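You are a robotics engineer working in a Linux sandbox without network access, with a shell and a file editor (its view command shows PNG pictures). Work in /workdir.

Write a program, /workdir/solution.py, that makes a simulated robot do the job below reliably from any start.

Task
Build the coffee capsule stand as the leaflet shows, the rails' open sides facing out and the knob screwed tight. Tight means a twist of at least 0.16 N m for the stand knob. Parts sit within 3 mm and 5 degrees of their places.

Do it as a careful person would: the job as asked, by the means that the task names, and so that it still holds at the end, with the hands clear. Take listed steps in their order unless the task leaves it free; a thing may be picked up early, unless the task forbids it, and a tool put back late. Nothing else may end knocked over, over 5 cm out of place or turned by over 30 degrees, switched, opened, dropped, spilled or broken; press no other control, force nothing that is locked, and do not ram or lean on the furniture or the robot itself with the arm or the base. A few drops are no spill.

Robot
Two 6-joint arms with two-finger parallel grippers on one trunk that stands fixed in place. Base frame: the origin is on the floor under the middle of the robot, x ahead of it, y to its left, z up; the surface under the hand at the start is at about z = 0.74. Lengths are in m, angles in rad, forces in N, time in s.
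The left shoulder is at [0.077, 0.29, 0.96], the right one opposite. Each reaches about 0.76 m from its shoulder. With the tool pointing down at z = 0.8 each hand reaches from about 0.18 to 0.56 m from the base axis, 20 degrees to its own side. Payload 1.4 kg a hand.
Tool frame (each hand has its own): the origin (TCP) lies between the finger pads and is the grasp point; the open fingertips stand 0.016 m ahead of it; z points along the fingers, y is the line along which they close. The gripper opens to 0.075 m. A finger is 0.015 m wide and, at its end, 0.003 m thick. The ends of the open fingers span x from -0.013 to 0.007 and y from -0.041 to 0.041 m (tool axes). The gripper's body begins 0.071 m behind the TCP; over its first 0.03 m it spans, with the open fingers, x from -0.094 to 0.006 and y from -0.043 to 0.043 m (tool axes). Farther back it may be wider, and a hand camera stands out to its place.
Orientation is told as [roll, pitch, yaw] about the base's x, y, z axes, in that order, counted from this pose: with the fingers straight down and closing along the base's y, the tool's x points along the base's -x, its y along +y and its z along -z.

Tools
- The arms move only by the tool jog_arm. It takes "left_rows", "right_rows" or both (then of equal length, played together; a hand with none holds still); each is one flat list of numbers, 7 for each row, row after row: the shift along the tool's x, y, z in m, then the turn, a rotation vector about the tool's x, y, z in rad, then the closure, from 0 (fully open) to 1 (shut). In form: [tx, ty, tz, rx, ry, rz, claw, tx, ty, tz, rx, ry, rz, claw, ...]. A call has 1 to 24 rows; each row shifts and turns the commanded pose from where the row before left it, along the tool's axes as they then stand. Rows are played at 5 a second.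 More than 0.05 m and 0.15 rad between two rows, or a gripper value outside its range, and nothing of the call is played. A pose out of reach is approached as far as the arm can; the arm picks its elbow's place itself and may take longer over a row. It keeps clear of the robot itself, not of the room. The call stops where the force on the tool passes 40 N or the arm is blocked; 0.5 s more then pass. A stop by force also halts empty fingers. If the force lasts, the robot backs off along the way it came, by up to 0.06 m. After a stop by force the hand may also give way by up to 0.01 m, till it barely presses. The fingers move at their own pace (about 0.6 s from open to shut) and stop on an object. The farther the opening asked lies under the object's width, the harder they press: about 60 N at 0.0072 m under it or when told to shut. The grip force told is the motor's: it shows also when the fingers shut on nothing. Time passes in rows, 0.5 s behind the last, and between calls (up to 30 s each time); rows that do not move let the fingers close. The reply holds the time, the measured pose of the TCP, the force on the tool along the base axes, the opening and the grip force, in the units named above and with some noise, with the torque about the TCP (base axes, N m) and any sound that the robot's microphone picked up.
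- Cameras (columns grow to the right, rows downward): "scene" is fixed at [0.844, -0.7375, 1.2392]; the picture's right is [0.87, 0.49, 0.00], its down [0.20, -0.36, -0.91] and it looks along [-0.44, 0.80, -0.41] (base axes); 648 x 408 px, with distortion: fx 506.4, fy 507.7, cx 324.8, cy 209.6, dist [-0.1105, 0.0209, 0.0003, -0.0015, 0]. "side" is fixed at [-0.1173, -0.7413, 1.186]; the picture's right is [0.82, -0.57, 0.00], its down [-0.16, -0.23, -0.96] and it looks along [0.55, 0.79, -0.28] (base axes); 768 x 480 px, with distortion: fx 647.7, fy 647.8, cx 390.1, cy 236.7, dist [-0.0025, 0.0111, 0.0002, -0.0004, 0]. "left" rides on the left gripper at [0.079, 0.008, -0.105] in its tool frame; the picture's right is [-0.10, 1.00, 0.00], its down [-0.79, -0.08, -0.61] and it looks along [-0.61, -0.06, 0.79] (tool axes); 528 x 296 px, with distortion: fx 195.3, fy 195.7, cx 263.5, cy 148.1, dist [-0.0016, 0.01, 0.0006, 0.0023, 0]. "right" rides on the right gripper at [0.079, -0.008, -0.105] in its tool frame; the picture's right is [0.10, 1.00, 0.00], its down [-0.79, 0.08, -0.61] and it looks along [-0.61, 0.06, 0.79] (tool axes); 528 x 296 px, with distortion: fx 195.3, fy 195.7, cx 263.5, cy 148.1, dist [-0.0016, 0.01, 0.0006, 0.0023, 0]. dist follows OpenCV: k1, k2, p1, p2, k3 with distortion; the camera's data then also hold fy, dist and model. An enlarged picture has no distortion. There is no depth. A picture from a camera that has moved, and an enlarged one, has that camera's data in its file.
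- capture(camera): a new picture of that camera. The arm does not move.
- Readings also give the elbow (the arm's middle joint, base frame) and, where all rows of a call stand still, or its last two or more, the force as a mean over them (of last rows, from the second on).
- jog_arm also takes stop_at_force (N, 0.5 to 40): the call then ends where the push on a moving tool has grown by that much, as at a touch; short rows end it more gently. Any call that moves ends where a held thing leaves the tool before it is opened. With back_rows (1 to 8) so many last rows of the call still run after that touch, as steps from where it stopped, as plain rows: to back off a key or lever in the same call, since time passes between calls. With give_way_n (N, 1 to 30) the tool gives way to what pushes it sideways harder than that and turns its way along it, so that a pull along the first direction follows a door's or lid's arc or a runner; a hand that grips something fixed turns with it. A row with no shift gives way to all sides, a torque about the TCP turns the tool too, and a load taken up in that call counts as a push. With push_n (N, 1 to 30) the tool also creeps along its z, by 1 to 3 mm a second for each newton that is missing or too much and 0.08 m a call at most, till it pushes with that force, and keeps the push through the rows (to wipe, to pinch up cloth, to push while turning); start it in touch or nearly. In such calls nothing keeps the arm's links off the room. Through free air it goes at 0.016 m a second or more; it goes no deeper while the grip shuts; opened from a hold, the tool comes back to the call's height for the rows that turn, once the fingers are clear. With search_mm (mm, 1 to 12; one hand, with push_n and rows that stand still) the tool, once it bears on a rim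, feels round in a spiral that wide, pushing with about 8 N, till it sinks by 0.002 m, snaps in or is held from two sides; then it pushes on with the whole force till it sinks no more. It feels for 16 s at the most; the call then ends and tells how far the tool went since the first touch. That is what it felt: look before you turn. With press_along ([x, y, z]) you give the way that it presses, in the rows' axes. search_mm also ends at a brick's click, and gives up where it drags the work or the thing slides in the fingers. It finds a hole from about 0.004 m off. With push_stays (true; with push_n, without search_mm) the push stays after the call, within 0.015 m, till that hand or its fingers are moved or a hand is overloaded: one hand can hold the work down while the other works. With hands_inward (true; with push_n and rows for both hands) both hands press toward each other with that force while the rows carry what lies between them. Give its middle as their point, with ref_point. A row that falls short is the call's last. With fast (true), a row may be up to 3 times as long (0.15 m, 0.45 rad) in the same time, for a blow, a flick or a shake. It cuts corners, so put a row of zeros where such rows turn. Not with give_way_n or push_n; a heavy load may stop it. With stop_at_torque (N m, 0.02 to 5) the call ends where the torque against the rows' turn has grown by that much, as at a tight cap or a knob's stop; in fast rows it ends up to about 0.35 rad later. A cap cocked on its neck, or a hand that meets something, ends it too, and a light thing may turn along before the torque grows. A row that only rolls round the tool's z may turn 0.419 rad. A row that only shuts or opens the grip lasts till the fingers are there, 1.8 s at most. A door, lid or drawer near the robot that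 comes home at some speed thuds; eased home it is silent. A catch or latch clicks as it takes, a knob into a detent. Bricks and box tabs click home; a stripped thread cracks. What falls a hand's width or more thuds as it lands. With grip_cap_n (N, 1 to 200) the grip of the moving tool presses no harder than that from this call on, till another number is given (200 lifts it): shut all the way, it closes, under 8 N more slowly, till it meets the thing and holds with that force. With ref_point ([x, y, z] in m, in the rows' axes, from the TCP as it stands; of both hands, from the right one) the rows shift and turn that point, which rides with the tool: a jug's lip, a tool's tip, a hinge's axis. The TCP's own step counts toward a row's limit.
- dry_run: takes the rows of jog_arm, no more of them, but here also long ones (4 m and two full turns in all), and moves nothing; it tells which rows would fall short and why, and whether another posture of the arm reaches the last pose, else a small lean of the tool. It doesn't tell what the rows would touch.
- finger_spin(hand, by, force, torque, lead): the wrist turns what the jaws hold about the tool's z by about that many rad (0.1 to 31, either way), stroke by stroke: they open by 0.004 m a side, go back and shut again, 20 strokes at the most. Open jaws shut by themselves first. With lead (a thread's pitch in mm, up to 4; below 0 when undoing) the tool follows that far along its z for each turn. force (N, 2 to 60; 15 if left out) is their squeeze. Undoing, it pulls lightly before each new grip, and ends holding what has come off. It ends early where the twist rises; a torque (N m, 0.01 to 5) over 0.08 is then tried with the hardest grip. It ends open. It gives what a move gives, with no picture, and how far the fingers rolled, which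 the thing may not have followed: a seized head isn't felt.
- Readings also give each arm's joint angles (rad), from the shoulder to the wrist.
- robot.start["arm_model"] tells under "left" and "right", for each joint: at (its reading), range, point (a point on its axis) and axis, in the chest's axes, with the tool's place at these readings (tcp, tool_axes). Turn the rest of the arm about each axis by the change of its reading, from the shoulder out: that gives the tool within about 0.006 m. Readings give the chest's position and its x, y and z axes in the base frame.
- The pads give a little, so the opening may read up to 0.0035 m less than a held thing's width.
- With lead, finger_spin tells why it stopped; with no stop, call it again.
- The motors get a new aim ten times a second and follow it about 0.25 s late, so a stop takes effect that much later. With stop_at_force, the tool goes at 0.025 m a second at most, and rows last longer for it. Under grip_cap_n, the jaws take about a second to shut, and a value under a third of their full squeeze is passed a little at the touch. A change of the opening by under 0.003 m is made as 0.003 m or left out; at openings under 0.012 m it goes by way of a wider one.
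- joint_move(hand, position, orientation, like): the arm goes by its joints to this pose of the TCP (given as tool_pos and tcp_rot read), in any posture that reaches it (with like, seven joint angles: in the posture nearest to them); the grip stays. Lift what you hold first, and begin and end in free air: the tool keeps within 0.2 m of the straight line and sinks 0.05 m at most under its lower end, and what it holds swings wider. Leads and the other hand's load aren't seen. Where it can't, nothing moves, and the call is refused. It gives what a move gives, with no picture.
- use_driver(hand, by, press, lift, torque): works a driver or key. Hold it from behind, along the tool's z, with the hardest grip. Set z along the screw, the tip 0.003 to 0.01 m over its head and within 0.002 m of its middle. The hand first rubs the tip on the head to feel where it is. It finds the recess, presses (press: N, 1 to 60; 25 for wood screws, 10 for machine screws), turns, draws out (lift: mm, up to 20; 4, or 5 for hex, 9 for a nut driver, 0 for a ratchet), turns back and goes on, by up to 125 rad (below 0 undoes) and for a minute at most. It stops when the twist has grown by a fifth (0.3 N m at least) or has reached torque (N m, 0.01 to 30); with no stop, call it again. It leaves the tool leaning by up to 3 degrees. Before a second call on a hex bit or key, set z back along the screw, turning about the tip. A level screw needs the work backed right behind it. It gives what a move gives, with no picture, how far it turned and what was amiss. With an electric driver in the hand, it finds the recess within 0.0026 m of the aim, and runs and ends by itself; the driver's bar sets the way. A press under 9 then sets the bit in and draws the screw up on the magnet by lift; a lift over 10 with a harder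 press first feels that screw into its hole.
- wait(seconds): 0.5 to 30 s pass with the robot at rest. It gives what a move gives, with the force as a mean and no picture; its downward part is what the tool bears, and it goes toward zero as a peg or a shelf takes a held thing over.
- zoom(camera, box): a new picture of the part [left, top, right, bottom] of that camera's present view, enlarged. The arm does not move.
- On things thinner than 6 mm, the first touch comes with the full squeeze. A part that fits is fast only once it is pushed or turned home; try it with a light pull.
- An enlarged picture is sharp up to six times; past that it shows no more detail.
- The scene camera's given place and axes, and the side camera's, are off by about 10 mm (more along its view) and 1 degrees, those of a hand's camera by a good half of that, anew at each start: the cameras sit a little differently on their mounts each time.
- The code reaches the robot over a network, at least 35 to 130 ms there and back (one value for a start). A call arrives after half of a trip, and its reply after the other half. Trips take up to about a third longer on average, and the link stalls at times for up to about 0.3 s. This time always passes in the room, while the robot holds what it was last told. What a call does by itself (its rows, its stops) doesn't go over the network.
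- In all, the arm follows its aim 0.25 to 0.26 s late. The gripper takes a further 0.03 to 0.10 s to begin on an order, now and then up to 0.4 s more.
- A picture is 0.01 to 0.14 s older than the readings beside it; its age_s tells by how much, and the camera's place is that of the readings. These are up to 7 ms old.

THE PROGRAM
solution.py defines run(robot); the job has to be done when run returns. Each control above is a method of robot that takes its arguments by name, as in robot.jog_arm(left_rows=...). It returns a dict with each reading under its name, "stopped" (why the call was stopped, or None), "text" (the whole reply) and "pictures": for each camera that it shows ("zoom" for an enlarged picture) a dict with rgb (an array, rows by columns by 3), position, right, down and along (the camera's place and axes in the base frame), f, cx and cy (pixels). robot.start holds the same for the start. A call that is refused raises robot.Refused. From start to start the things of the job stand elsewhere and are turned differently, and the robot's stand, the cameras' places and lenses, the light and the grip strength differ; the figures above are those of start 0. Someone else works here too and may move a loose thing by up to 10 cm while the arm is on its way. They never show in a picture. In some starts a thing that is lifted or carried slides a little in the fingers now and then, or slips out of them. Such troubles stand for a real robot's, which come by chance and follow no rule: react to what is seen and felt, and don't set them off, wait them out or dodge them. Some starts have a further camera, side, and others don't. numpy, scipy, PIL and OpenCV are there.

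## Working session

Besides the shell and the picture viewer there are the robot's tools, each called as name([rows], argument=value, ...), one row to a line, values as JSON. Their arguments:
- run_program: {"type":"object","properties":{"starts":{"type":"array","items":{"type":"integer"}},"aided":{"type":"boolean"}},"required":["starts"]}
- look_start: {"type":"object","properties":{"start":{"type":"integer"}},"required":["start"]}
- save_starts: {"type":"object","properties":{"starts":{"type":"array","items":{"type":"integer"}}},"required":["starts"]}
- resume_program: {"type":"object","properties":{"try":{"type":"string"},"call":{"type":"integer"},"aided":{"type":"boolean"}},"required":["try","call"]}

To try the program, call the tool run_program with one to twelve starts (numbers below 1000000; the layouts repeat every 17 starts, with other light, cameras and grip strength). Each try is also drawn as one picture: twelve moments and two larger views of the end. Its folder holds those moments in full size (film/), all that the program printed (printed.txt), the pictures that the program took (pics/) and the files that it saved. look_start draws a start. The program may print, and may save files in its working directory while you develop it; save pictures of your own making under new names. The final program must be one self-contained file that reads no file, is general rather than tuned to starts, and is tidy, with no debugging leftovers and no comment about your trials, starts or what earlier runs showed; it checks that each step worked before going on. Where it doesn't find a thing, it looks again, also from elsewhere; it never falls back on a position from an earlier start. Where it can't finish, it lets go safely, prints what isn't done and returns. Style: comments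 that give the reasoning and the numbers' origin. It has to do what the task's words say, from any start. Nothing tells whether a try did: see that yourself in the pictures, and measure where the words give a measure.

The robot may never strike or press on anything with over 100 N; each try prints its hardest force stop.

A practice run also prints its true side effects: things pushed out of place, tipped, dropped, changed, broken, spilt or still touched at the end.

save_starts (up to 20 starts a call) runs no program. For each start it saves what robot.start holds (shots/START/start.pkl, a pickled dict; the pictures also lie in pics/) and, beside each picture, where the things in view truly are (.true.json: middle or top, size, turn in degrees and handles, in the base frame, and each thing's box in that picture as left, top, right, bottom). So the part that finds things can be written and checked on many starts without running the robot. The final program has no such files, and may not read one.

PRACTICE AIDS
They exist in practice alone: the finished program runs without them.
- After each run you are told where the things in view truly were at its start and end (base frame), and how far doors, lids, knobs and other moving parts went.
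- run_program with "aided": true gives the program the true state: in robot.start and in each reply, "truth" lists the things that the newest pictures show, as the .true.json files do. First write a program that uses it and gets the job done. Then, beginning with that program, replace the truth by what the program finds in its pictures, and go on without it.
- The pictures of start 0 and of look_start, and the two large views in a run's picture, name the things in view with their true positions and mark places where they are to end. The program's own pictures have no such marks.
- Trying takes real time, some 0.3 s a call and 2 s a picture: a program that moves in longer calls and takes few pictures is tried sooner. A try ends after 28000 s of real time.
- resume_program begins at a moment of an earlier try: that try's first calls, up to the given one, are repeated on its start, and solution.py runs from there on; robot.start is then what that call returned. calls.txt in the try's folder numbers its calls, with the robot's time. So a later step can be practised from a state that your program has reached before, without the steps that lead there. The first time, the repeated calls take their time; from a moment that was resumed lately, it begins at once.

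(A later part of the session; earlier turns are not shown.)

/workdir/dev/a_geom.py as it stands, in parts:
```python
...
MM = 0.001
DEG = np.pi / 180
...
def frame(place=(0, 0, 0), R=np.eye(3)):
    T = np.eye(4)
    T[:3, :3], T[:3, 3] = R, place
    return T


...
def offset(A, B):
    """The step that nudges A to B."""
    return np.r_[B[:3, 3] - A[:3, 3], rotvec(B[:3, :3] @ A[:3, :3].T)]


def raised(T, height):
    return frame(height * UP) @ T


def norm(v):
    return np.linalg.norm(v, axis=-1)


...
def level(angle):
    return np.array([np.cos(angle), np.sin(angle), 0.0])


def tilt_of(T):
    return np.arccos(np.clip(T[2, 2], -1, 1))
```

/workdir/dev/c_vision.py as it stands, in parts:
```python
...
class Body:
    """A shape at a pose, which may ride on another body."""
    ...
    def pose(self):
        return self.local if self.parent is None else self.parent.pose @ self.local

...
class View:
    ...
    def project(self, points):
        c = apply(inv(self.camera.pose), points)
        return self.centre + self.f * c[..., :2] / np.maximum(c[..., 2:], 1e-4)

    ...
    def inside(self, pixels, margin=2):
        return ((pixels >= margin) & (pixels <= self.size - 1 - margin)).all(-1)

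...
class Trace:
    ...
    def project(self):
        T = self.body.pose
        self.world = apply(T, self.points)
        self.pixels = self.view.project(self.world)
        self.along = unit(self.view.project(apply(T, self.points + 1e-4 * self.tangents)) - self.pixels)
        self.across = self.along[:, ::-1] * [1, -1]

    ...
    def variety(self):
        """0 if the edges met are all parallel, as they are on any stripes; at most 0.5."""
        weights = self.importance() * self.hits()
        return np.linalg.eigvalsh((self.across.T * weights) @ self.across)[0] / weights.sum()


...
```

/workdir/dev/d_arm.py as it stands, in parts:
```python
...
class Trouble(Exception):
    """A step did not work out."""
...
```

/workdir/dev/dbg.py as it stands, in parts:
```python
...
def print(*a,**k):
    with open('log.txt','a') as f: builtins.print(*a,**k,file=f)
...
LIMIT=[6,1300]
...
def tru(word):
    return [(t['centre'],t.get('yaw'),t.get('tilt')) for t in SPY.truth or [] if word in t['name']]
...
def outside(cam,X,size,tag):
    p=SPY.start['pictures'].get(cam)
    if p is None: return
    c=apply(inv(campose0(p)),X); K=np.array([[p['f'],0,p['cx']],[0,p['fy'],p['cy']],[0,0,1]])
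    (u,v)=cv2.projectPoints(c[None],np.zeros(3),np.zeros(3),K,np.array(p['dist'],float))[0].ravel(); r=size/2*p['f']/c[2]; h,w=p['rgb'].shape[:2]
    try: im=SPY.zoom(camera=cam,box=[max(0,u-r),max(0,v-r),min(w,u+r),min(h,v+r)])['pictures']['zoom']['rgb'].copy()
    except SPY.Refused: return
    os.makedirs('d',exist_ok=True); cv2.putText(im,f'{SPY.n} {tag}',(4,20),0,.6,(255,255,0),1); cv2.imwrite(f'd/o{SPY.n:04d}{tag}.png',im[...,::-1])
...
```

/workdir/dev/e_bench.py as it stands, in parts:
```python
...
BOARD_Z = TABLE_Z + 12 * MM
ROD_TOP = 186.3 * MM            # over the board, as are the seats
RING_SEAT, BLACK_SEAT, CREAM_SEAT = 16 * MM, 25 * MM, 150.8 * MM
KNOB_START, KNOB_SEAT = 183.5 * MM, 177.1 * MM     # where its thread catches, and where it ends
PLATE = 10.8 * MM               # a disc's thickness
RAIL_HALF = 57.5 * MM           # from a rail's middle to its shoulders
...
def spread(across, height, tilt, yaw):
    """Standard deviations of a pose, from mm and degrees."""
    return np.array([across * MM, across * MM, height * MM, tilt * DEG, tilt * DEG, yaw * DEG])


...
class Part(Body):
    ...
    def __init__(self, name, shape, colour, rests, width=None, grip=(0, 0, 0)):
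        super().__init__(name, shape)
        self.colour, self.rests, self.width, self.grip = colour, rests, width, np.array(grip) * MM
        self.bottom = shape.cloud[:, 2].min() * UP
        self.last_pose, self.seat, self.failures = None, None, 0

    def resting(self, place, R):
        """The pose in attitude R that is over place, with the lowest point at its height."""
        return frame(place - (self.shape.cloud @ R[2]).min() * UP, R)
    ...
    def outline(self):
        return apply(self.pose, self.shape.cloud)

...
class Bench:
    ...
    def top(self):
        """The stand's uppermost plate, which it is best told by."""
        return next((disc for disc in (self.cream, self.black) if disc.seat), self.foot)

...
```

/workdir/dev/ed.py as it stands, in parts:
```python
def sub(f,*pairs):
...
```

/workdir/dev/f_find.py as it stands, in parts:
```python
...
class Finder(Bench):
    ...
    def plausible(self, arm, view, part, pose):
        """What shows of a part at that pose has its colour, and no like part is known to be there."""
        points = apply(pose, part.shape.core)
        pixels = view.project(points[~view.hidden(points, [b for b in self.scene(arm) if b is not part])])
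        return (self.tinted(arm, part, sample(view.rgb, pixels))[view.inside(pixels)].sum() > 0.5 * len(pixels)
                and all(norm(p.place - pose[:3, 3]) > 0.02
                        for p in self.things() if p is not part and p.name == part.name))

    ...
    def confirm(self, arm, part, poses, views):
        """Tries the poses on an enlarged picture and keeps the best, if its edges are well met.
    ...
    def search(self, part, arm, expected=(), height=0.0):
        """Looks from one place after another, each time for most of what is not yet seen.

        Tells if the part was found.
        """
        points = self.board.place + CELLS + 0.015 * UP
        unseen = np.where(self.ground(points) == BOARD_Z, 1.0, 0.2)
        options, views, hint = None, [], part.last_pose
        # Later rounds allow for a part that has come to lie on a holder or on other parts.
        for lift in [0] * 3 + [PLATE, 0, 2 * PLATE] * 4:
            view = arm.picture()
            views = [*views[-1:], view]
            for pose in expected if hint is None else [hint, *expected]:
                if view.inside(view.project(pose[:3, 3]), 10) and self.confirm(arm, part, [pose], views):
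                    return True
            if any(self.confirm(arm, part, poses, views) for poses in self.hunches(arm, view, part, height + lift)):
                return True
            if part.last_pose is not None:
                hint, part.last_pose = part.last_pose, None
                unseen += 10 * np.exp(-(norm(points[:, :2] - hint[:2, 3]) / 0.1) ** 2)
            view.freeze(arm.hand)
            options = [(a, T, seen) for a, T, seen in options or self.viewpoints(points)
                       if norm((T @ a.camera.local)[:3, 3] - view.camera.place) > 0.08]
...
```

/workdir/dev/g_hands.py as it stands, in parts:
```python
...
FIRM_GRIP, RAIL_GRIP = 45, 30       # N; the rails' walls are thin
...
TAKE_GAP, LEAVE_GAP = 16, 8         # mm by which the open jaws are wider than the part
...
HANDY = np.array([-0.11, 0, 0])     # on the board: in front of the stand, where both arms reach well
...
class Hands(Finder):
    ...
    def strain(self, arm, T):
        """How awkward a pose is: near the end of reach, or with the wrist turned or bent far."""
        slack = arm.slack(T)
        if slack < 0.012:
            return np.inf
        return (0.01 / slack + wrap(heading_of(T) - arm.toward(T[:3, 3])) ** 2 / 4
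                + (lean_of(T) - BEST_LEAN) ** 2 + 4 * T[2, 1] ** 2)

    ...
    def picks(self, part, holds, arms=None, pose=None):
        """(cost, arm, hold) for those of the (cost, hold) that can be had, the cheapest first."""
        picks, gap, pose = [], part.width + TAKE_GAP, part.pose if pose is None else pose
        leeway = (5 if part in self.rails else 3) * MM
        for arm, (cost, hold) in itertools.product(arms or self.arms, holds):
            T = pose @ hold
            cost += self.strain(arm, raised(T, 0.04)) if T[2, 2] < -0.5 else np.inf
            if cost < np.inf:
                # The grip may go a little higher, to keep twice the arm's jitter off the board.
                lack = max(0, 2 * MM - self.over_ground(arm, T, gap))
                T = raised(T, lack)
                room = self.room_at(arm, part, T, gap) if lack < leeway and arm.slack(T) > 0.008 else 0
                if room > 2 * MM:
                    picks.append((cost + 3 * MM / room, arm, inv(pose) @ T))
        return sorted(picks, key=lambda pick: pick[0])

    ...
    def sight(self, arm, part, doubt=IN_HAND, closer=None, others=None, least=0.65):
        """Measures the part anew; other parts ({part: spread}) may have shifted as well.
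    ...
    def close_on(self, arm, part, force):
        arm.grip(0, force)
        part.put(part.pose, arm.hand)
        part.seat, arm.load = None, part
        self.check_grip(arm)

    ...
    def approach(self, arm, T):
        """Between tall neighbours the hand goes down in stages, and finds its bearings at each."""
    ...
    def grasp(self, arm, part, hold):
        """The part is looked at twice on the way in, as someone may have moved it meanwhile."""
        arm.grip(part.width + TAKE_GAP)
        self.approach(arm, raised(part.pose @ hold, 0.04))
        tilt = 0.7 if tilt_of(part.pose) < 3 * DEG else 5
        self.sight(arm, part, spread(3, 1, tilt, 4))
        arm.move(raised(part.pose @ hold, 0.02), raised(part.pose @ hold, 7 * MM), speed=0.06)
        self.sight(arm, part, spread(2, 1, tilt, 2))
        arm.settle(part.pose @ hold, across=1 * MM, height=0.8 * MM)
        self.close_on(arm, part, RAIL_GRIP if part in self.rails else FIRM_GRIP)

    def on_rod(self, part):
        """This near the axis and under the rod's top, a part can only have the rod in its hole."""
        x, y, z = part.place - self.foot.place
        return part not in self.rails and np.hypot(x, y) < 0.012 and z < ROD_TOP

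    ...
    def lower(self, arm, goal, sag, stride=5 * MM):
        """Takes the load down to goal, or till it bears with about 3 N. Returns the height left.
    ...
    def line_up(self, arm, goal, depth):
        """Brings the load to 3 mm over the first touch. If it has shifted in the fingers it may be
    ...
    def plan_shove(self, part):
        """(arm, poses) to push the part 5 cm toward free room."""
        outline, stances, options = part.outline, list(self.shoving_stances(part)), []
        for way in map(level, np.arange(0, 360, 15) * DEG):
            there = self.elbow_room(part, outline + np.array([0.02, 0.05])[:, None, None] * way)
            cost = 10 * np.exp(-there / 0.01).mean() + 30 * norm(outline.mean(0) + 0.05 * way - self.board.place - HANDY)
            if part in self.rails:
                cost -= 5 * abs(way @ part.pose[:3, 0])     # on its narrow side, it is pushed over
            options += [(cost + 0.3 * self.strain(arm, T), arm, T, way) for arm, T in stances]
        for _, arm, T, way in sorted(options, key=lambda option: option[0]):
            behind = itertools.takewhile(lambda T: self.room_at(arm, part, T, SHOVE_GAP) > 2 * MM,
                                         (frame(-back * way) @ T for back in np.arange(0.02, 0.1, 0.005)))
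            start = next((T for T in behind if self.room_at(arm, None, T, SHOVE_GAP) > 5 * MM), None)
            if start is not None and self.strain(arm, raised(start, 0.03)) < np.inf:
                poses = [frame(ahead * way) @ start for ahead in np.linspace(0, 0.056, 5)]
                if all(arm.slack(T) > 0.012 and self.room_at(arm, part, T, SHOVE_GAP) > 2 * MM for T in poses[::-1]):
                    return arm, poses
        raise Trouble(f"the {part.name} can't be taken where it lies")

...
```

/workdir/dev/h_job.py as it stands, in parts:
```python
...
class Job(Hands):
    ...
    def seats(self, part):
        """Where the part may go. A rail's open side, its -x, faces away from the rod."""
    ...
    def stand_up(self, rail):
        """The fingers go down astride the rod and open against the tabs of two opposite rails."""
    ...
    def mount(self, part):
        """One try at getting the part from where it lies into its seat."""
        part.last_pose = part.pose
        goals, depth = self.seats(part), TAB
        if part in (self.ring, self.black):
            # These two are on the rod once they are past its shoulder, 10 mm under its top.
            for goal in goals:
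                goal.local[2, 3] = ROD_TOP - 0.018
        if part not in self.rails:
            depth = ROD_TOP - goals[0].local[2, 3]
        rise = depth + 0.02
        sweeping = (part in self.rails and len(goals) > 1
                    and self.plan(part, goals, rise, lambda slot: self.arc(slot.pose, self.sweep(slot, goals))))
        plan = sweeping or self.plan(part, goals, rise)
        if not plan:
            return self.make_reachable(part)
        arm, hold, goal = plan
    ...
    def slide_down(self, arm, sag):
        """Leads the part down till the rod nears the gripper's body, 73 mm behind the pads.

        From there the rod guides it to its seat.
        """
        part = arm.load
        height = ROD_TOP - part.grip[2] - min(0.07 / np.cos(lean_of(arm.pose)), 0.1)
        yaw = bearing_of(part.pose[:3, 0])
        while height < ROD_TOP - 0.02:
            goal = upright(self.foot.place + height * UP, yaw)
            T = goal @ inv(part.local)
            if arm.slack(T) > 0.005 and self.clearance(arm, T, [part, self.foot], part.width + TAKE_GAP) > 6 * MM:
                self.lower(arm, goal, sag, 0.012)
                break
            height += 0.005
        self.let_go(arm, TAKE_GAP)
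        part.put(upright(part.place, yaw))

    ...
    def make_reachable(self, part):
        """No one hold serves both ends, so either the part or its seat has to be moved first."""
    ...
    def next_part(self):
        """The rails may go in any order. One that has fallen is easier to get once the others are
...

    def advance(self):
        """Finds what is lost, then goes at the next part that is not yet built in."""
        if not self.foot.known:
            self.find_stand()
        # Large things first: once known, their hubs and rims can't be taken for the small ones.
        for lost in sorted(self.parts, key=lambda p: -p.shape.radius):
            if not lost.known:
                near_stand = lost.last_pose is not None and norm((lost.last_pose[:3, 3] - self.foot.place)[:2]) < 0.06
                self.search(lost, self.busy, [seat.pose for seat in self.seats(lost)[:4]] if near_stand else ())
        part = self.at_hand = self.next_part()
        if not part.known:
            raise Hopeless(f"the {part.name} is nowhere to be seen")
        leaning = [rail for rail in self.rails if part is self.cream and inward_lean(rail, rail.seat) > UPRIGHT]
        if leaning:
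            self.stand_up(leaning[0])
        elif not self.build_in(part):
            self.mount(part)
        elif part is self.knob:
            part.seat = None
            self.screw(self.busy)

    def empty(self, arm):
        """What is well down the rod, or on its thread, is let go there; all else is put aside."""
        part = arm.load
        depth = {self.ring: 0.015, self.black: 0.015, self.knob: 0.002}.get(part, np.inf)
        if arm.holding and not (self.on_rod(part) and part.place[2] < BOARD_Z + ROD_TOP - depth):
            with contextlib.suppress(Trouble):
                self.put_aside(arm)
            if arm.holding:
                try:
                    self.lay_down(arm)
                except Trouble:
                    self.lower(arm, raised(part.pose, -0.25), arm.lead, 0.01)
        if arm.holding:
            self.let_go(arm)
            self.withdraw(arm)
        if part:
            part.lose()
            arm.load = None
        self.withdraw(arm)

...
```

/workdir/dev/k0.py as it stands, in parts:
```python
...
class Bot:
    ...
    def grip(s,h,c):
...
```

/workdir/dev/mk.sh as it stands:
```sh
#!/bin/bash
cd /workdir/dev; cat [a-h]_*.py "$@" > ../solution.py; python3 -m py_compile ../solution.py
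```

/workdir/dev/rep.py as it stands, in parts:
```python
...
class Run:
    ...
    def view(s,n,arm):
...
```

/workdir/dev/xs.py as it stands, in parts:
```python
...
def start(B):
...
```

View /workdir/v/a.png

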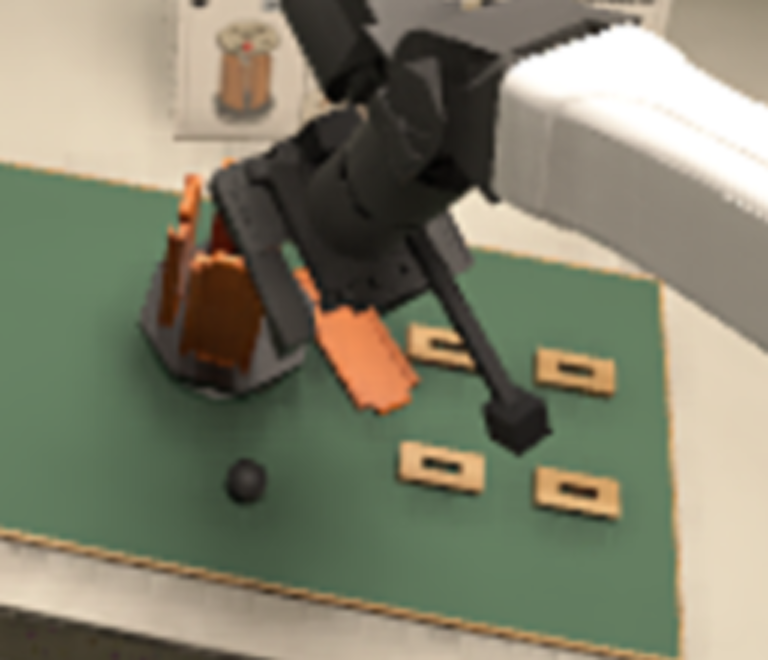

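```bash
cd /workdir/dev && mkdir -p old15 && cp [a-h]_*.py old15/ && python3 - <<'E'
from ed import sub
sub('c_vision.py','[0] / weights.sum()','[0] / max(weights.sum(), 1)')
sub('e_bench.py',
'''ROD_TOP = 186.3 * MM            # over the board, as are the seats
''','''ROD_TOP = 186.3 * MM            # over the board, as are the seats
SHOULDER = 176.2 * MM           # where the rod steps down to its threaded stud
THREADED = SHOULDER - 16 * MM   # the shoulder can catch inside a bore, till the whole plate is past it
''',
'''        self.last_pose, self.seat, self.failures = None, None, 0
''','''        self.last_pose, self.seat, self.failures = None, None, 0
        self.barred = []        # poses of the tool at which it could not be taken
        self.mirages = []       # places where it seemed to lie, but a close look did not find it
''')
sub('f_find.py',
'''        """What shows of a part at that pose has its colour, and no like part is known to be there."""
''','''        """What shows of a part at that pose has its colour, and no like part is known to be there.

        Nor has the place misled the hand three times, as the leaflet's picture of the part might.
        """
''',
'''.sum() > 0.5 * len(pixels)
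''','''.sum() > 0.5 * len(pixels)
                and sum(norm(place - pose[:3, 3]) < 0.015 for place in part.mirages) < 3
''',
'''        Tells if the part was found.
        """
        points''','''        expected are spots to try first, each a list of poses. Tells if the part was found.
        """
        points''',
'''            for pose in expected if hint is None else [hint, *expected]:
                if view.inside(view.project(pose[:3, 3]), 10) and self.confirm(arm, part, [pose], views):
''','''            for poses in expected if hint is None else [[hint], *expected]:
                if view.inside(view.project(poses[0][:3, 3]), 10) and self.confirm(arm, part, poses, views):
''')
sub('g_hands.py',
'''            T = pose @ hold
            cost += self.strain(arm, raised(T, 0.04)) if T[2, 2] < -0.5 else np.inf
''','''            T = pose @ hold
            barred = any(norm(offset(T, tried) / spread(5, 8, 12, 12)) < 1 for tried in part.barred)
            cost += self.strain(arm, raised(T, 0.04)) if T[2, 2] < -0.5 and not barred else np.inf
''',
'''        arm.grip(part.width + TAKE_GAP)
        self.approach(arm, raised(part.pose @ hold, 0.04))
        tilt = 0.7 if tilt_of(part.pose) < 3 * DEG else 5
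        self.sight(arm, part, spread(3, 1, tilt, 4))
''','''        part.barred.append(part.pose @ hold)        # till it has worked
        arm.grip(part.width + TAKE_GAP)
        self.approach(arm, raised(part.pose @ hold, 0.04))
        tilt = 0.7 if tilt_of(part.pose) < 3 * DEG else 5
        part.mirages.append(part.place)             # till it is seen there
        self.sight(arm, part, spread(3, 1, tilt, 4))
        part.mirages.clear()
''',
'''        self.close_on(arm, part, RAIL_GRIP if part in self.rails else FIRM_GRIP)
''','''        self.close_on(arm, part, RAIL_GRIP if part in self.rails else FIRM_GRIP)
        part.barred.clear()
''',
'''            cost = 10 * np.exp(-there / 0.01).mean() + 30 * norm(outline.mean(0) + 0.05 * way - self.board.place - HANDY)
''','''            from_handy = norm(outline.mean(0) + 0.05 * way - self.board.place - HANDY)
            cost = 10 * np.exp(-there / 0.01).mean() + 30 * from_handy
''')
sub('h_job.py',
'''            # These two are on the rod once they are past its shoulder, 10 mm under its top.
            for goal in goals:
                goal.local[2, 3] = ROD_TOP - 0.018
''','''            for goal in goals:
                goal.local[2, 3] = THREADED
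''',
'while height < ROD_TOP - 0.02:','while height < THREADED:',
'''        depth = {self.ring: 0.015, self.black: 0.015, self.knob: 0.002}.get(part, np.inf)
''','''        depth = {self.ring: 0.022, self.black: 0.022, self.knob: 0.002}.get(part, np.inf)
''',
'''    def advance(self):
''','''    def lodgings(self, part):
        """Spots where a part that was lost at the stand may have stuck: in a seat, or high on the rod."""
        if part.last_pose is None or norm((part.last_pose[:3, 3] - self.foot.place)[:2]) > 0.06:
            return []
        poses = [seat.pose for seat in self.seats(part)[:4]]
        if part in self.rails:
            return [[pose] for pose in poses]
        heights = [] if part is self.knob else [SHOULDER - 3 * MM, SHOULDER - 12 * MM]
        return [poses] + [[raised(T, BOARD_Z + height - T[2, 3]) for T in poses] for height in heights]

    def advance(self):
''',
('''                near_stand = lost.last_pose''','''        part = self.at_hand = self.next_part()'''),
'''                self.search(lost, self.busy, self.lodgings(lost))
''',
'''        if leaning:
            self.stand_up(leaning[0])
''','''        if leaning and self.on_rod(part):
            self.make_reachable(part)
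        elif leaning:
            self.stand_up(leaning[0])
''')
E
./mk.sh && python3 lint.py; cat a_geom.py; cd .. && ./dryall | cut -c1-150
```

```text
lines 2407 long []
"""Builds the coffee capsule stand: bearing, black disc, four rails, cream disc and knob.

The fits leave about 0.5 mm, while the arms' readings are off by millimetres and degrees. So all
is measured with the hand cameras, by fitting models of the parts to the pictures: the hand
against the board, each part where it lies, and the part in the fingers together with its seat.
Each part is looked at again once it is in. After any mishap the hand is emptied, the stand is
checked, and the part is looked for afresh.

Lengths are in m and angles in rad unless said otherwise; a pose is a 4 x 4 matrix.
"""

import contextlib
import functools
import heapq
import itertools

import cv2
import numpy as np
from numpy.linalg import inv
from scipy.optimize import least_squares
from scipy.spatial import ConvexHull, KDTree
from scipy.spatial.transform import Rotation

MM = 0.001
DEG = np.pi / 180
UP = np.array([0.0, 0.0, 1.0])
END_FOR_END = np.diag([1.0, -1.0, -1.0, 1.0])       # half a turn about x, which leaves a rail as it is


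# ---------------------------------------------------------------------------
# Rigid motions
# ---------------------------------------------------------------------------

def rot(vector):
    return cv2.Rodrigues(np.asarray(vector, float))[0]


def rotvec(R):
    return Rotation.from_matrix(R).as_rotvec()


def frame(place=(0, 0, 0), R=np.eye(3)):
    T = np.eye(4)
    T[:3, :3], T[:3, 3] = R, place
    return T


def upright(place, yaw=0.0):
    return frame(place, rot([0, 0, yaw]))


def apply(T, points):
    return np.asarray(points, float) @ T[:3, :3].T + T[:3, 3]


def nudged(T, step):
    """T shifted by step[:3] and turned about its own origin by step[3:], in outer axes."""
    return frame(T[:3, 3] + step[:3], rot(step[3:]) @ T[:3, :3])


def offset(A, B):
    """The step that nudges A to B."""
    return np.r_[B[:3, 3] - A[:3, 3], rotvec(B[:3, :3] @ A[:3, :3].T)]


def raised(T, height):
    return frame(height * UP) @ T


def norm(v):
    return np.linalg.norm(v, axis=-1)


def unit(v):
    return v / np.maximum(norm(v), 1e-12)[..., None]


def wrap(angle, period=2 * np.pi):
    return (angle + period / 2) % period - period / 2


def bearing_of(v):
    return np.arctan2(v[1], v[0])


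def level(angle):
    return np.array([np.cos(angle), np.sin(angle), 0.0])


def tilt_of(T):
    return np.arccos(np.clip(T[2, 2], -1, 1))
0 ok 276 13s ack 3 play<move<rise<start_thread be:r35 bl:l40 ra:r40Dx4 upr upl cr:l40 kn:l35se
1 ok 275 11s ack 12  be:r35 bl:r40 ra:r25D ra:r40D ra:r30 ra:r40D upr upl cr:l40 kn:l40se
2 ok 277 13s ack 2 play<move<leave_knob<screw be:l35 bl:r45 ra:r40Dx3 ra:r45D upr upl cr:l45 kn:r40se
3 ok 275 13s ack 5 play<move<rise<start_thread be:r35 bl:r45 ra:r35D ra:r40Dx3 upr upl cr:l40 kn:r50se
4 ok 274 14s ack -11 play<move<leave_knob<start_thread be:r35 bl:r40 ra:r35D ra:r40Dx3 uprx2 cr:l45 kn:l45se
5 ok 291 15s ack 19  be- Gl-15 put25 be:r35 bl:l35 ra:r35D ra:r40Dx3 upr upl cr:l40 kn:l40se
6 ok 276 16s ack 22  be:r35 bl:r40 ra:r35D ra:r40Dx3 uprx2 cr:l45 kn:r45se
7 ok 277 14s ack 4 play<move<rise<start_thread be:l35 bl:l40 ra:r35D ra:r40Dx3 upr upl cr:l40 kn:r45se
8 ok 277 13s ack 4 play<move<rise<start_thread be:r35 bl:l45 ra:r40Dx4 upr upl cr:l50 kn:r40se
9 ok 292 15s ack 21  be- Gl-15 put25 be:r35 bl:l40 ra:r40Dx4 upr upl cr:l40 kn:r40se
10 ok 292 15s ack 12  be:r35 bl:l35 ra:r25D ra:r40D ra:r30 ra:r40D upr upl cr:l35 kn- Gl-15 put0 kn:r45se
11 ok 274 15s ack 8  be:l35 bl:l35 ra:l40D ra:r50Dx3 uplx2 cr:l40 kn:l40se
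12 ok 275 14s ack 3 play<move<rise<start_thread be:l35 bl:l35 ra:r35D ra:r40Dx3 upr upl cr:l40 kn:l35se
13 ok 275 15s ack 3 play<move<rise<start_thread be:l35 bl:l35 ra:l40D ra:r50Dx3 uplx2 cr:l40 kn:l40se
14 ok 276 15s ack 12  be:r35 bl:r40 ra:r35D ra:r40Dx3 upr upl cr:l45 kn:r35se
15 ok 275 13s ack 19  be:l35 bl:l35 ra:r35D ra:r40Dx3 upr upl cr:l40 kn:l45se
16 ok 289 17s ack 20  be- Gr5 put0 be:r35 bl:r40 ra:r40Dx4 upr upl cr:r40 kn:r40se
```

```bash
cd /workdir/dev && cat > x7.py <<'E'

# ---- practice: parts let go while they stand on the rod's shoulder or on the tabs ----
LIMIT[:]=12,1600
LET=set(); _ins=Hands.insert
def ins(s,arm,goal,depth):
    p=arm.load
    if p in LET or p not in (s.ring,s.black,s.cream): return _ins(s,arm,goal,depth)
    LET.add(p); rng=np.random.default_rng(int(abs(SPY.start['left_tool_pos'][0])*1e4)+len(LET))
    off=2*MM*level(rng.uniform(0,6.3))*(p is not s.cream or rng.random()<.3)
    g=Body('seat',None,frame(off)@goal.local,goal.parent)
    s.line_up(arm,g,depth); s.lower(arm,g.pose,arm.lead); arm.grip(p.width+8)
    outside('scene',s.foot.place+[0,0,.12],.3,'drop'); print(f'[{SPY.n}] DROP',p.name,tru(p.name.split()[0]))
    raise Trouble('dropped')
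Hands.insert=ins
_su=Job.stand_up
def su(s,rail):
    if s.cream not in LET: return s.mount(s.cream)
    return _su(s,rail)
Job.stand_up=su
E
./mk.sh dbg.py x7.py
```

```text
(no output)
```

run_program(starts=[1,4,8,12,15,16], aided=true)

```text
start 1: the program ran to its end; ended at 2572 s after 1126 calls; force stops 0; side effects: none; picture: runs/036_start1/film.png
truly, at the start (base frame, m): thrust bearing middle [0.355, 0.085, 0.756], turned 68.0 degrees; black stand disc middle [0.241, 0.007, 0.764], turned -177.0 degrees; capsule rail middle [0.428, -0.22, 0.821], turned -90.0 degrees; capsule rail middle [0.428, -0.32, 0.821], turned -90.0 degrees; capsule rail middle [0.328, -0.22, 0.821], turned -90.0 degrees; capsule rail middle [0.328, -0.32, 0.821], turned -90.0 degrees; cream stand disc middle [0.519, 0.2, 0.764], turned 68.0 degrees; stand knob middle [0.277, -0.123, 0.763], turned -122.0 degrees; capsule stand foot middle [0.41, -0.05, 0.845], turned -90.0 degrees; green work board middle [0.38, -0.05, 0.752], turned -90.0 degrees
truly, at the end (base frame, m): thrust bearing middle [0.41, -0.05, 0.772], turned 36.0 degrees; black stand disc middle [0.41, -0.05, 0.789], turned -99.0 degrees; capsule rail middle [0.417, -0.009, 0.846], turned 171.0 degrees; capsule rail middle [0.405, -0.082, 0.846], turned -9.0 degrees; capsule rail middle [0.451, -0.057, 0.845], turned 80.0 degrees; capsule rail middle [0.369, -0.043, 0.845], turned -101.0 degrees; cream stand disc middle [0.41, -0.05, 0.923], turned -9.0 degrees; stand knob middle [0.277, -0.123, 0.763], turned -122.0 degrees; letter box door of flat 8 middle [0.242, -0.646, 1.007], turned to 0.0 degrees (shut 0.0, open 88.0); letter flap of flat 8 middle [0.242, -0.646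, 1.04], turned to -0.0 degrees (shut 0.0, open 80.0); letter box lock of flat 7 middle [0.412, -0.66, 0.99], turned to 0.0 degrees (shut 0.0, open 90.0); letter box door of flat 6 middle [0.242, -0.646, 1.132], turned to 0.0 degrees (shut 0.0, open 88.0); letter flap of flat 6 middle [0.242, -0.646, 1.165], turned to -0.0 degrees (shut 0.0, open 80.0); letter box lock of flat 8 middle [0.142, -0.66, 0.99], turned to 0.0 degrees (shut 0.0, open 90.0); letter box lock of flat 5 middle [0.412, -0.66, 1.115], turned to 0.0 degrees (shut 0.0, open 90.0); letter box door of flat 7 middle [0.512, -0.646, 1.007], turned to 0.0 degrees (shut 0.0, open 88.0)
truly, parts that move: letter box door of flat 8 turns from 0 (shut) to 88 (open) degrees: 0 at the start, 0 to 0 on the way, 0 at the end; letter flap of flat 8 turns from 0 (shut) to 80 (open) degrees: -0 at the start, -0 to -0 on the way, -0 at the end; letter box door of flat 6 turns from 0 (shut) to 88 (open) degrees: 0 at the start, 0 to 0 on the way, 0 at the end; letter flap of flat 6 turns from 0 (shut) to 80 (open) degrees: -0 at the start, -0 to -0 on the way, -0 at the end; letter box lock of flat 7 turns from 0 (shut) to 90 (open) degrees: 0 at the start, 0 to 0 on the way, 0 at the end; letter box lock of flat 8 turns from 0 (shut) to 90 (open) degrees: 0 at the start, 0 to 0 on the way, 0 at the end; letter box lock of flat 5 turns from 0 (shut) to 90 (open) degrees: 0 at the start, 0 to 0 on the way, 0 at the end; letter box door of flat 7 turns from 0 (shut) to 88 (open) degrees: 0 at the start, 0 to 0 on the way, 0 at the end

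start 4: the program ran to its end; ended at 991 s after 622 calls; force stops 0; side effects: none; picture: runs/036_start4/film.png
truly, at the start (base frame, m): thrust bearing middle [0.323, 0.048, 0.756], turned 29.0 degrees; black stand disc middle [0.335, 0.201, 0.764], turned 138.0 degrees; capsule rail middle [0.478, -0.27, 0.821], turned -90.0 degrees; capsule rail middle [0.478, -0.37, 0.821], turned -90.0 degrees; capsule rail middle [0.378, -0.27, 0.821], turned -90.0 degrees; capsule rail middle [0.378, -0.37, 0.821], turned -90.0 degrees; cream stand disc middle [0.511, 0.121, 0.764], turned 81.0 degrees; stand knob middle [0.345, -0.044, 0.763], turned 159.0 degrees; letter box door of flat 8 middle [0.292, -0.696, 1.007], turned to 0.0 degrees (shut 0.0, open 88.0); letter flap of flat 8 middle [0.292, -0.696, 1.04], turned to -0.0 degrees (shut 0.0, open 80.0); letter box lock of flat 8 middle [0.192, -0.71, 0.99], turned to 0.0 degrees (shut 0.0, open 90.0); letter box door of flat 6 middle [0.292, -0.696, 1.132], turned to 0.0 degrees (shut 0.0, open 88.0); capsule stand foot middle [0.46, -0.1, 0.845], turned -90.0 degrees; green work board middle [0.43, -0.1, 0.752], turned -90.0 degrees; letter box door of flat 7 middle [0.562, -0.696, 1.007], turned to 0.0 degrees (shut 0.0, open 88.0); letter flap of flat 7 middle [0.562, -0.696, 1.04], turned to -0.0 degrees (shut 0.0, open 80.0)
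truly, at the end (base frame, m): thrust bearing middle [0.46, -0.1, 0.772], turned -3.0 degrees; black stand disc middle [0.46, -0.1, 0.79], turned -107.0 degrees; capsule rail middle [0.472, -0.06, 0.846], turned 161.0 degrees; capsule rail middle [0.451, -0.13, 0.846], turned -17.0 degrees; capsule rail middle [0.5, -0.113, 0.845], turned 72.0 degrees; capsule rail middle [0.421, -0.087, 0.846], turned -109.0 degrees; cream stand disc middle [0.46, -0.1, 0.923], turned 72.0 degrees; stand knob middle [0.421, -0.003, 0.763], turned 159.0 degrees; letter box door of flat 8 middle [0.292, -0.696, 1.007], turned to 0.0 degrees (shut 0.0, open 88.0); letter box door of flat 6 middle [0.292, -0.696, 1.132], turned to 0.0 degrees (shut 0.0, open 88.0); letter box lock of flat 7 middle [0.462, -0.71, 0.99], turned to 0.0 degrees (shut 0.0, open 90.0); letter box door of flat 7 middle [0.562, -0.696, 1.007], turned to 0.0 degrees (shut 0.0, open 88.0); letter flap of flat 7 middle [0.562, -0.696, 1.04], turned to -0.0 degrees (shut 0.0, open 80.0); letter box door of flat 5 middle [0.562, -0.696, 1.132], turned to 0.0 degrees (shut 0.0, open 88.0); green work board middle [0.43, -0.1, 0.752], turned -90.0 degrees; capsule stand foot middle [0.46, -0.1, 0.845], turned -90.0 degrees
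truly, parts that move: letter box door of flat 8 turns from 0 (shut) to 88 (open) degrees: 0 at the start, 0 to 0 on the way, 0 at the end; letter flap of flat 8 turns from 0 (shut) to 80 (open) degrees: -0 at the start, -0 to -0 on the way, -0 at the end; letter box lock of flat 8 turns from 0 (shut) to 90 (open) degrees: 0 at the start, 0 to 0 on the way, 0 at the end; letter box door of flat 6 turns from 0 (shut) to 88 (open) degrees: 0 at the start, 0 to 0 on the way, 0 at the end; letter box door of flat 7 turns from 0 (shut) to 88 (open) degrees: 0 at the start, 0 to 0 on the way, 0 at the end; letter flap of flat 7 turns from 0 (shut) to 80 (open) degrees: -0 at the start, -0 to -0 on the way, -0 at the end; letter box door of flat 5 turns from 0 (shut) to 88 (open) degrees: 0 at the start, 0 to 0 on the way, 0 at the end; letter box lock of flat 5 turns from 0 (shut) to 90 (open) degrees: 0 at the start, 0 to 0 on the way, 0 at the end

start 8: the program ran to its end; ended at 1932 s after 851 calls; force stops 0; side effects: none; picture: runs/036_start8/film.png
truly, at the start (base frame, m): thrust bearing middle [0.327, -0.037, 0.756], turned 162.0 degrees; black stand disc middle [0.426, 0.264, 0.764], turned 10.0 degrees; capsule rail middle [0.528, -0.22, 0.821], turned -90.0 degrees; capsule rail middle [0.528, -0.32, 0.821], turned -90.0 degrees; capsule rail middle [0.428, -0.22, 0.821], turned -90.0 degrees; capsule rail middle [0.428, -0.32, 0.821], turned -90.0 degrees; cream stand disc middle [0.622, 0.115, 0.764], turned 35.0 degrees; stand knob middle [0.372, 0.05, 0.763], turned -14.0 degrees; letter box lock of flat 8 middle [0.242, -0.66, 0.99], turned to 0.0 degrees (shut 0.0, open 90.0); letter flap of flat 8 middle [0.342, -0.646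, 1.04], turned to -0.0 degrees (shut 0.0, open 80.0); letter box door of flat 8 middle [0.342, -0.646, 1.007], turned to 0.0 degrees (shut 0.0, open 88.0); letter box door of flat 6 middle [0.342, -0.646, 1.132], turned to 0.0 degrees (shut 0.0, open 88.0); green work board middle [0.48, -0.05, 0.752], turned -90.0 degrees; capsule stand foot middle [0.51, -0.05, 0.845], turned -90.0 degrees; letter box door of flat 7 middle [0.612, -0.646, 1.007], turned to 0.0 degrees (shut 0.0, open 88.0)
truly, at the end (base frame, m): thrust bearing middle [0.51, -0.05, 0.772], turned 132.0 degrees; black stand disc middle [0.51, -0.05, 0.789], turned 76.0 degrees; capsule rail middle [0.52, -0.01, 0.845], turned 166.0 degrees; capsule rail middle [0.501, -0.086, 0.846], turned -14.0 degrees; capsule rail middle [0.542, -0.057, 0.846], turned 76.0 degrees; capsule rail middle [0.47, -0.04, 0.846], turned -105.0 degrees; cream stand disc middle [0.51, -0.05, 0.924], turned -14.0 degrees; stand knob middle [0.372, 0.05, 0.763], turned -14.0 degrees; letter box door of flat 8 middle [0.342, -0.646, 1.007], turned to 0.0 degrees (shut 0.0, open 88.0); letter flap of flat 8 middle [0.342, -0.646, 1.04], turned to -0.0 degrees (shut 0.0, open 80.0); letter box door of flat 6 middle [0.342, -0.646, 1.132], turned to 0.0 degrees (shut 0.0, open 88.0); letter box lock of flat 7 middle [0.512, -0.66, 0.99], turned to 0.0 degrees (shut 0.0, open 90.0); letter box door of flat 7 middle [0.612, -0.646, 1.007], turned to 0.0 degrees (shut 0.0, open 88.0); letter flap of flat 7 middle [0.612, -0.646, 1.04], turned to -0.0 degrees (shut 0.0, open 80.0)
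truly, parts that move: letter box lock of flat 8 turns from 0 (shut) to 90 (open) degrees: 0 at the start, 0 to 0 on the way, 0 at the end; letter flap of flat 8 turns from 0 (shut) to 80 (open) degrees: -0 at the start, -0 to -0 on the way, -0 at the end; letter box door of flat 8 turns from 0 (shut) to 88 (open) degrees: 0 at the start, 0 to 0 on the way, 0 at the end; letter box door of flat 6 turns from 0 (shut) to 88 (open) degrees: 0 at the start, 0 to 0 on the way, 0 at the end; letter box door of flat 7 turns from 0 (shut) to 88 (open) degrees: 0 at the start, 0 to 0 on the way, 0 at the end; letter flap of flat 6 turns from 0 (shut) to 80 (open) degrees: -0 at the start, -0 to -0 on the way, -0 at the end; letter box lock of flat 7 turns from 0 (shut) to 90 (open) degrees: 0 at the start, 0 to 0 on the way, 0 at the end; letter flap of flat 7 turns from 0 (shut) to 80 (open) degrees: -0 at the start, -0 to -0 on the way, -0 at the end

start 12: the program ran to its end; ended at 174 s after 185 calls; force stops 0; side effects: none; picture: runs/036_start12/film.png
truly, at the start (base frame, m): thrust bearing middle [0.381, 0.146, 0.756], turned 109.0 degrees; black stand disc middle [0.339, 0.338, 0.764], turned -28.0 degrees; capsule rail middle [0.478, -0.17, 0.821], turned -90.0 degrees; capsule rail middle [0.478, -0.27, 0.821], turned -90.0 degrees; capsule rail middle [0.378, -0.17, 0.821], turned -90.0 degrees; capsule rail middle [0.378, -0.27, 0.821], turned -90.0 degrees; cream stand disc middle [0.555, 0.231, 0.764], turned -18.0 degrees; stand knob middle [0.318, -0.05, 0.763], turned -132.0 degrees; capsule stand foot middle [0.46, 0.0, 0.845], turned -90.0 degrees; green work board middle [0.43, 0.0, 0.752], turned -90.0 degrees
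truly, at the end (base frame, m): thrust bearing middle [0.461, 0.001, 0.929], turned 117.0 degrees; black stand disc middle [0.339, 0.338, 0.764], turned -28.0 degrees; capsule rail middle [0.478, -0.17, 0.821], turned -90.0 degrees; capsule rail middle [0.478, -0.27, 0.821], turned -90.0 degrees; capsule rail middle [0.378, -0.17, 0.821], turned -90.0 degrees; capsule rail middle [0.378, -0.27, 0.821], turned -90.0 degrees; cream stand disc middle [0.555, 0.231, 0.764], turned -18.0 degrees; stand knob middle [0.318, -0.05, 0.763], turned -132.0 degrees; letter box door of flat 8 middle [0.292, -0.596, 1.007], turned to 0.0 degrees (shut 0.0, open 88.0); letter flap of flat 8 middle [0.292, -0.596, 1.04], turned to -0.0 degrees (shut 0.0, open 80.0); letter box door of flat 6 middle [0.292, -0.596, 1.132], turned to 0.0 degrees (shut 0.0, open 88.0); letter box lock of flat 7 middle [0.462, -0.61, 0.99], turned to 0.0 degrees (shut 0.0, open 90.0); letter box door of flat 7 middle [0.562, -0.596, 1.007], turned to 0.0 degrees (shut 0.0, open 88.0); letter flap of flat 7 middle [0.562, -0.596, 1.04], turned to -0.0 degrees (shut 0.0, open 80.0); letter box door of flat 5 middle [0.562, -0.596, 1.132], turned to 0.0 degrees (shut 0.0, open 88.0)
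truly, parts that move: letter box door of flat 8 turns from 0 (shut) to 88 (open) degrees: 0 at the start, 0 to 0 on the way, 0 at the end; letter box door of flat 6 turns from 0 (shut) to 88 (open) degrees: 0 at the start, 0 to 0 on the way, 0 at the end; letter box lock of flat 7 turns from 0 (shut) to 90 (open) degrees: 0 at the start, 0 to 0 on the way, 0 at the end; letter box door of flat 7 turns from 0 (shut) to 88 (open) degrees: 0 at the start, 0 to 0 on the way, 0 at the end; letter flap of flat 7 turns from 0 (shut) to 80 (open) degrees: -0 at the start, -0 to -0 on the way, -0 at the end; letter flap of flat 8 turns from 0 (shut) to 80 (open) degrees: -0 at the start, -0 to -0 on the way, -0 at the end; letter box lock of flat 8 turns from 0 (shut) to 90 (open) degrees: 0 at the start, 0 to 0 on the way, 0 at the end; letter box lock of flat 5 turns from 0 (shut) to 90 (open) degrees: 0 at the start, 0 to 0 on the way, 0 at the end

start 15: the program ran to its end; ended at 3324 s after 1454 calls; force stops 0; side effects: none; picture: runs/036_start15/film.png
truly, at the start (base frame, m): thrust bearing middle [0.377, 0.15, 0.756], turned 86.0 degrees; black stand disc middle [0.346, 0.319, 0.764], turned -76.0 degrees; capsule rail middle [0.478, -0.17, 0.821], turned -90.0 degrees; capsule rail middle [0.478, -0.27, 0.821], turned -90.0 degrees; capsule rail middle [0.378, -0.17, 0.821], turned -90.0 degrees; capsule rail middle [0.378, -0.27, 0.821], turned -90.0 degrees; cream stand disc middle [0.578, 0.16, 0.764], turned -105.0 degrees; stand knob middle [0.356, 0.035, 0.763], turned 113.0 degrees; capsule stand foot middle [0.46, 0.0, 0.845], turned -90.0 degrees; green work board middle [0.43, 0.0, 0.752], turned -90.0 degrees; letter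 box door of flat 8 middle [0.292, -0.596, 1.007], turned to 0.0 degrees (shut 0.0, open 88.0); letter flap of flat 8 middle [0.292, -0.596, 1.04], turned to -0.0 degrees (shut 0.0, open 80.0); letter box door of flat 6 middle [0.292, -0.596, 1.132], turned to 0.0 degrees (shut 0.0, open 88.0)
truly, at the end (base frame, m): thrust bearing middle [0.461, 0.0, 0.772], turned 87.0 degrees; black stand disc middle [0.46, 0.0, 0.789], turned -8.0 degrees; capsule rail middle [0.465, 0.041, 0.845], turned 172.0 degrees; capsule rail middle [0.455, -0.041, 0.845], turned -7.0 degrees; capsule rail middle [0.501, -0.006, 0.845], turned 82.0 degrees; capsule rail middle [0.419, 0.005, 0.845], turned -98.0 degrees; cream stand disc middle [0.46, 0.0, 0.915], turned -97.0 degrees; stand knob middle [0.356, 0.035, 0.763], turned 113.0 degrees; letter box door of flat 8 middle [0.292, -0.596, 1.007], turned to 0.0 degrees (shut 0.0, open 88.0); letter flap of flat 8 middle [0.292, -0.596, 1.04], turned to -0.0 degrees (shut 0.0, open 80.0); letter box door of flat 6 middle [0.292, -0.596, 1.132], turned to 0.0 degrees (shut 0.0, open 88.0); letter box lock of flat 7 middle [0.462, -0.61, 0.99], turned to 0.0 degrees (shut 0.0, open 90.0); letter box door of flat 7 middle [0.562, -0.596, 1.007], turned to 0.0 degrees (shut 0.0, open 88.0); letter flap of flat 7 middle [0.562, -0.596, 1.04], turned to -0.0 degrees (shut 0.0, open 80.0)
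truly, parts that move: letter box door of flat 8 turns from 0 (shut) to 88 (open) degrees: 0 at the start, 0 to 0 on the way, 0 at the end; letter flap of flat 8 turns from 0 (shut) to 80 (open) degrees: -0 at the start, -0 to -0 on the way, -0 at the end; letter box door of flat 6 turns from 0 (shut) to 88 (open) degrees: 0 at the start, 0 to 0 on the way, 0 at the end; letter box door of flat 7 turns from 0 (shut) to 88 (open) degrees: 0 at the start, 0 to 0 on the way, 0 at the end; letter box lock of flat 7 turns from 0 (shut) to 90 (open) degrees: 0 at the start, 0 to 0 on the way, 0 at the end; letter box lock of flat 8 turns from 0 (shut) to 90 (open) degrees: 0 at the start, 0 to 0 on the way, 0 at the end; letter box lock of flat 5 turns from 0 (shut) to 90 (open) degrees: 0 at the start, 0 to 0 on the way, 0 at the end; letter flap of flat 7 turns from 0 (shut) to 80 (open) degrees: -0 at the start, -0 to -0 on the way, -0 at the end

start 16: the program ran to its end; ended at 778 s after 670 calls; force stops 0; side effects: none; picture: runs/036_start16/film.png
truly, at the start (base frame, m): thrust bearing middle [0.483, -0.167, 0.756], turned 165.0 degrees; black stand disc middle [0.347, 0.203, 0.764], turned 88.0 degrees; capsule rail middle [0.528, -0.22, 0.821], turned -90.0 degrees; capsule rail middle [0.528, -0.32, 0.821], turned -90.0 degrees; capsule rail middle [0.428, -0.22, 0.821], turned -90.0 degrees; capsule rail middle [0.428, -0.32, 0.821], turned -90.0 degrees; cream stand disc middle [0.348, 0.031, 0.764], turned 8.0 degrees; stand knob middle [0.399, -0.127, 0.763], turned -141.0 degrees; green work board middle [0.48, -0.05, 0.752], turned -90.0 degrees; capsule stand foot middle [0.51, -0.05, 0.845], turned -90.0 degrees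; letter box door of flat 8 middle [0.342, -0.646, 1.007], turned to 0.0 degrees (shut 0.0, open 88.0); letter flap of flat 8 middle [0.342, -0.646, 1.04], turned to -0.0 degrees (shut 0.0, open 80.0); letter box door of flat 6 middle [0.342, -0.646, 1.132], turned to 0.0 degrees (shut 0.0, open 88.0); letter flap of flat 6 middle [0.342, -0.646, 1.165], turned to -0.0 degrees (shut 0.0, open 80.0); letter box lock of flat 7 middle [0.512, -0.66, 0.99], turned to 0.0 degrees (shut 0.0, open 90.0); letter box lock of flat 5 middle [0.512, -0.66, 1.115], turned to 0.0 degrees (shut 0.0, open 90.0)
truly, at the end (base frame, m): thrust bearing middle [0.511, -0.049, 0.772], turned 139.0 degrees; black stand disc middle [0.51, -0.05, 0.789], turned 163.0 degrees; capsule rail middle [0.522, -0.01, 0.845], turned 163.0 degrees; capsule rail middle [0.497, -0.09, 0.845], turned -16.0 degrees; capsule rail middle [0.55, -0.062, 0.845], turned 72.0 degrees; capsule rail middle [0.47, -0.038, 0.845], turned -108.0 degrees; cream stand disc middle [0.523, 0.124, 0.764], turned 90.0 degrees; stand knob middle [0.399, -0.127, 0.763], turned -141.0 degrees; capsule stand foot middle [0.51, -0.05, 0.845], turned -90.0 degrees; green work board middle [0.48, -0.05, 0.752], turned -90.0 degrees; letter box door of flat 8 middle [0.342, -0.646, 1.007], turned to 0.0 degrees (shut 0.0, open 88.0); letter flap of flat 8 middle [0.342, -0.646, 1.04], turned to -0.0 degrees (shut 0.0, open 80.0); letter box door of flat 6 middle [0.342, -0.646, 1.132], turned to 0.0 degrees (shut 0.0, open 88.0); letter flap of flat 6 middle [0.342, -0.646, 1.165], turned to -0.0 degrees (shut 0.0, open 80.0); letter box lock of flat 7 middle [0.512, -0.66, 0.99], turned to 0.0 degrees (shut 0.0, open 90.0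); letter box lock of flat 5 middle [0.512, -0.66, 1.115], turned to 0.0 degrees (shut 0.0, open 90.0)
truly, parts that move: letter box door of flat 8 turns from 0 (shut) to 88 (open) degrees: 0 at the start, 0 to 0 on the way, 0 at the end; letter flap of flat 8 turns from 0 (shut) to 80 (open) degrees: -0 at the start, -0 to -0 on the way, -0 at the end; letter box door of flat 6 turns from 0 (shut) to 88 (open) degrees: 0 at the start, 0 to 0 on the way, 0 at the end; letter flap of flat 6 turns from 0 (shut) to 80 (open) degrees: -0 at the start, -0 to -0 on the way, -0 at the end; letter box lock of flat 7 turns from 0 (shut) to 90 (open) degrees: 0 at the start, 0 to 0 on the way, 0 at the end; letter box lock of flat 5 turns from 0 (shut) to 90 (open) degrees: 0 at the start, 0 to 0 on the way, 0 at the end; letter box lock of flat 8 turns from 0 (shut) to 90 (open) degrees: 0 at the start, 0 to 0 on the way, 0 at the end; letter box door of flat 7 turns from 0 (shut) to 88 (open) degrees: 0 at the start, 0 to 0 on the way, 0 at the end
```

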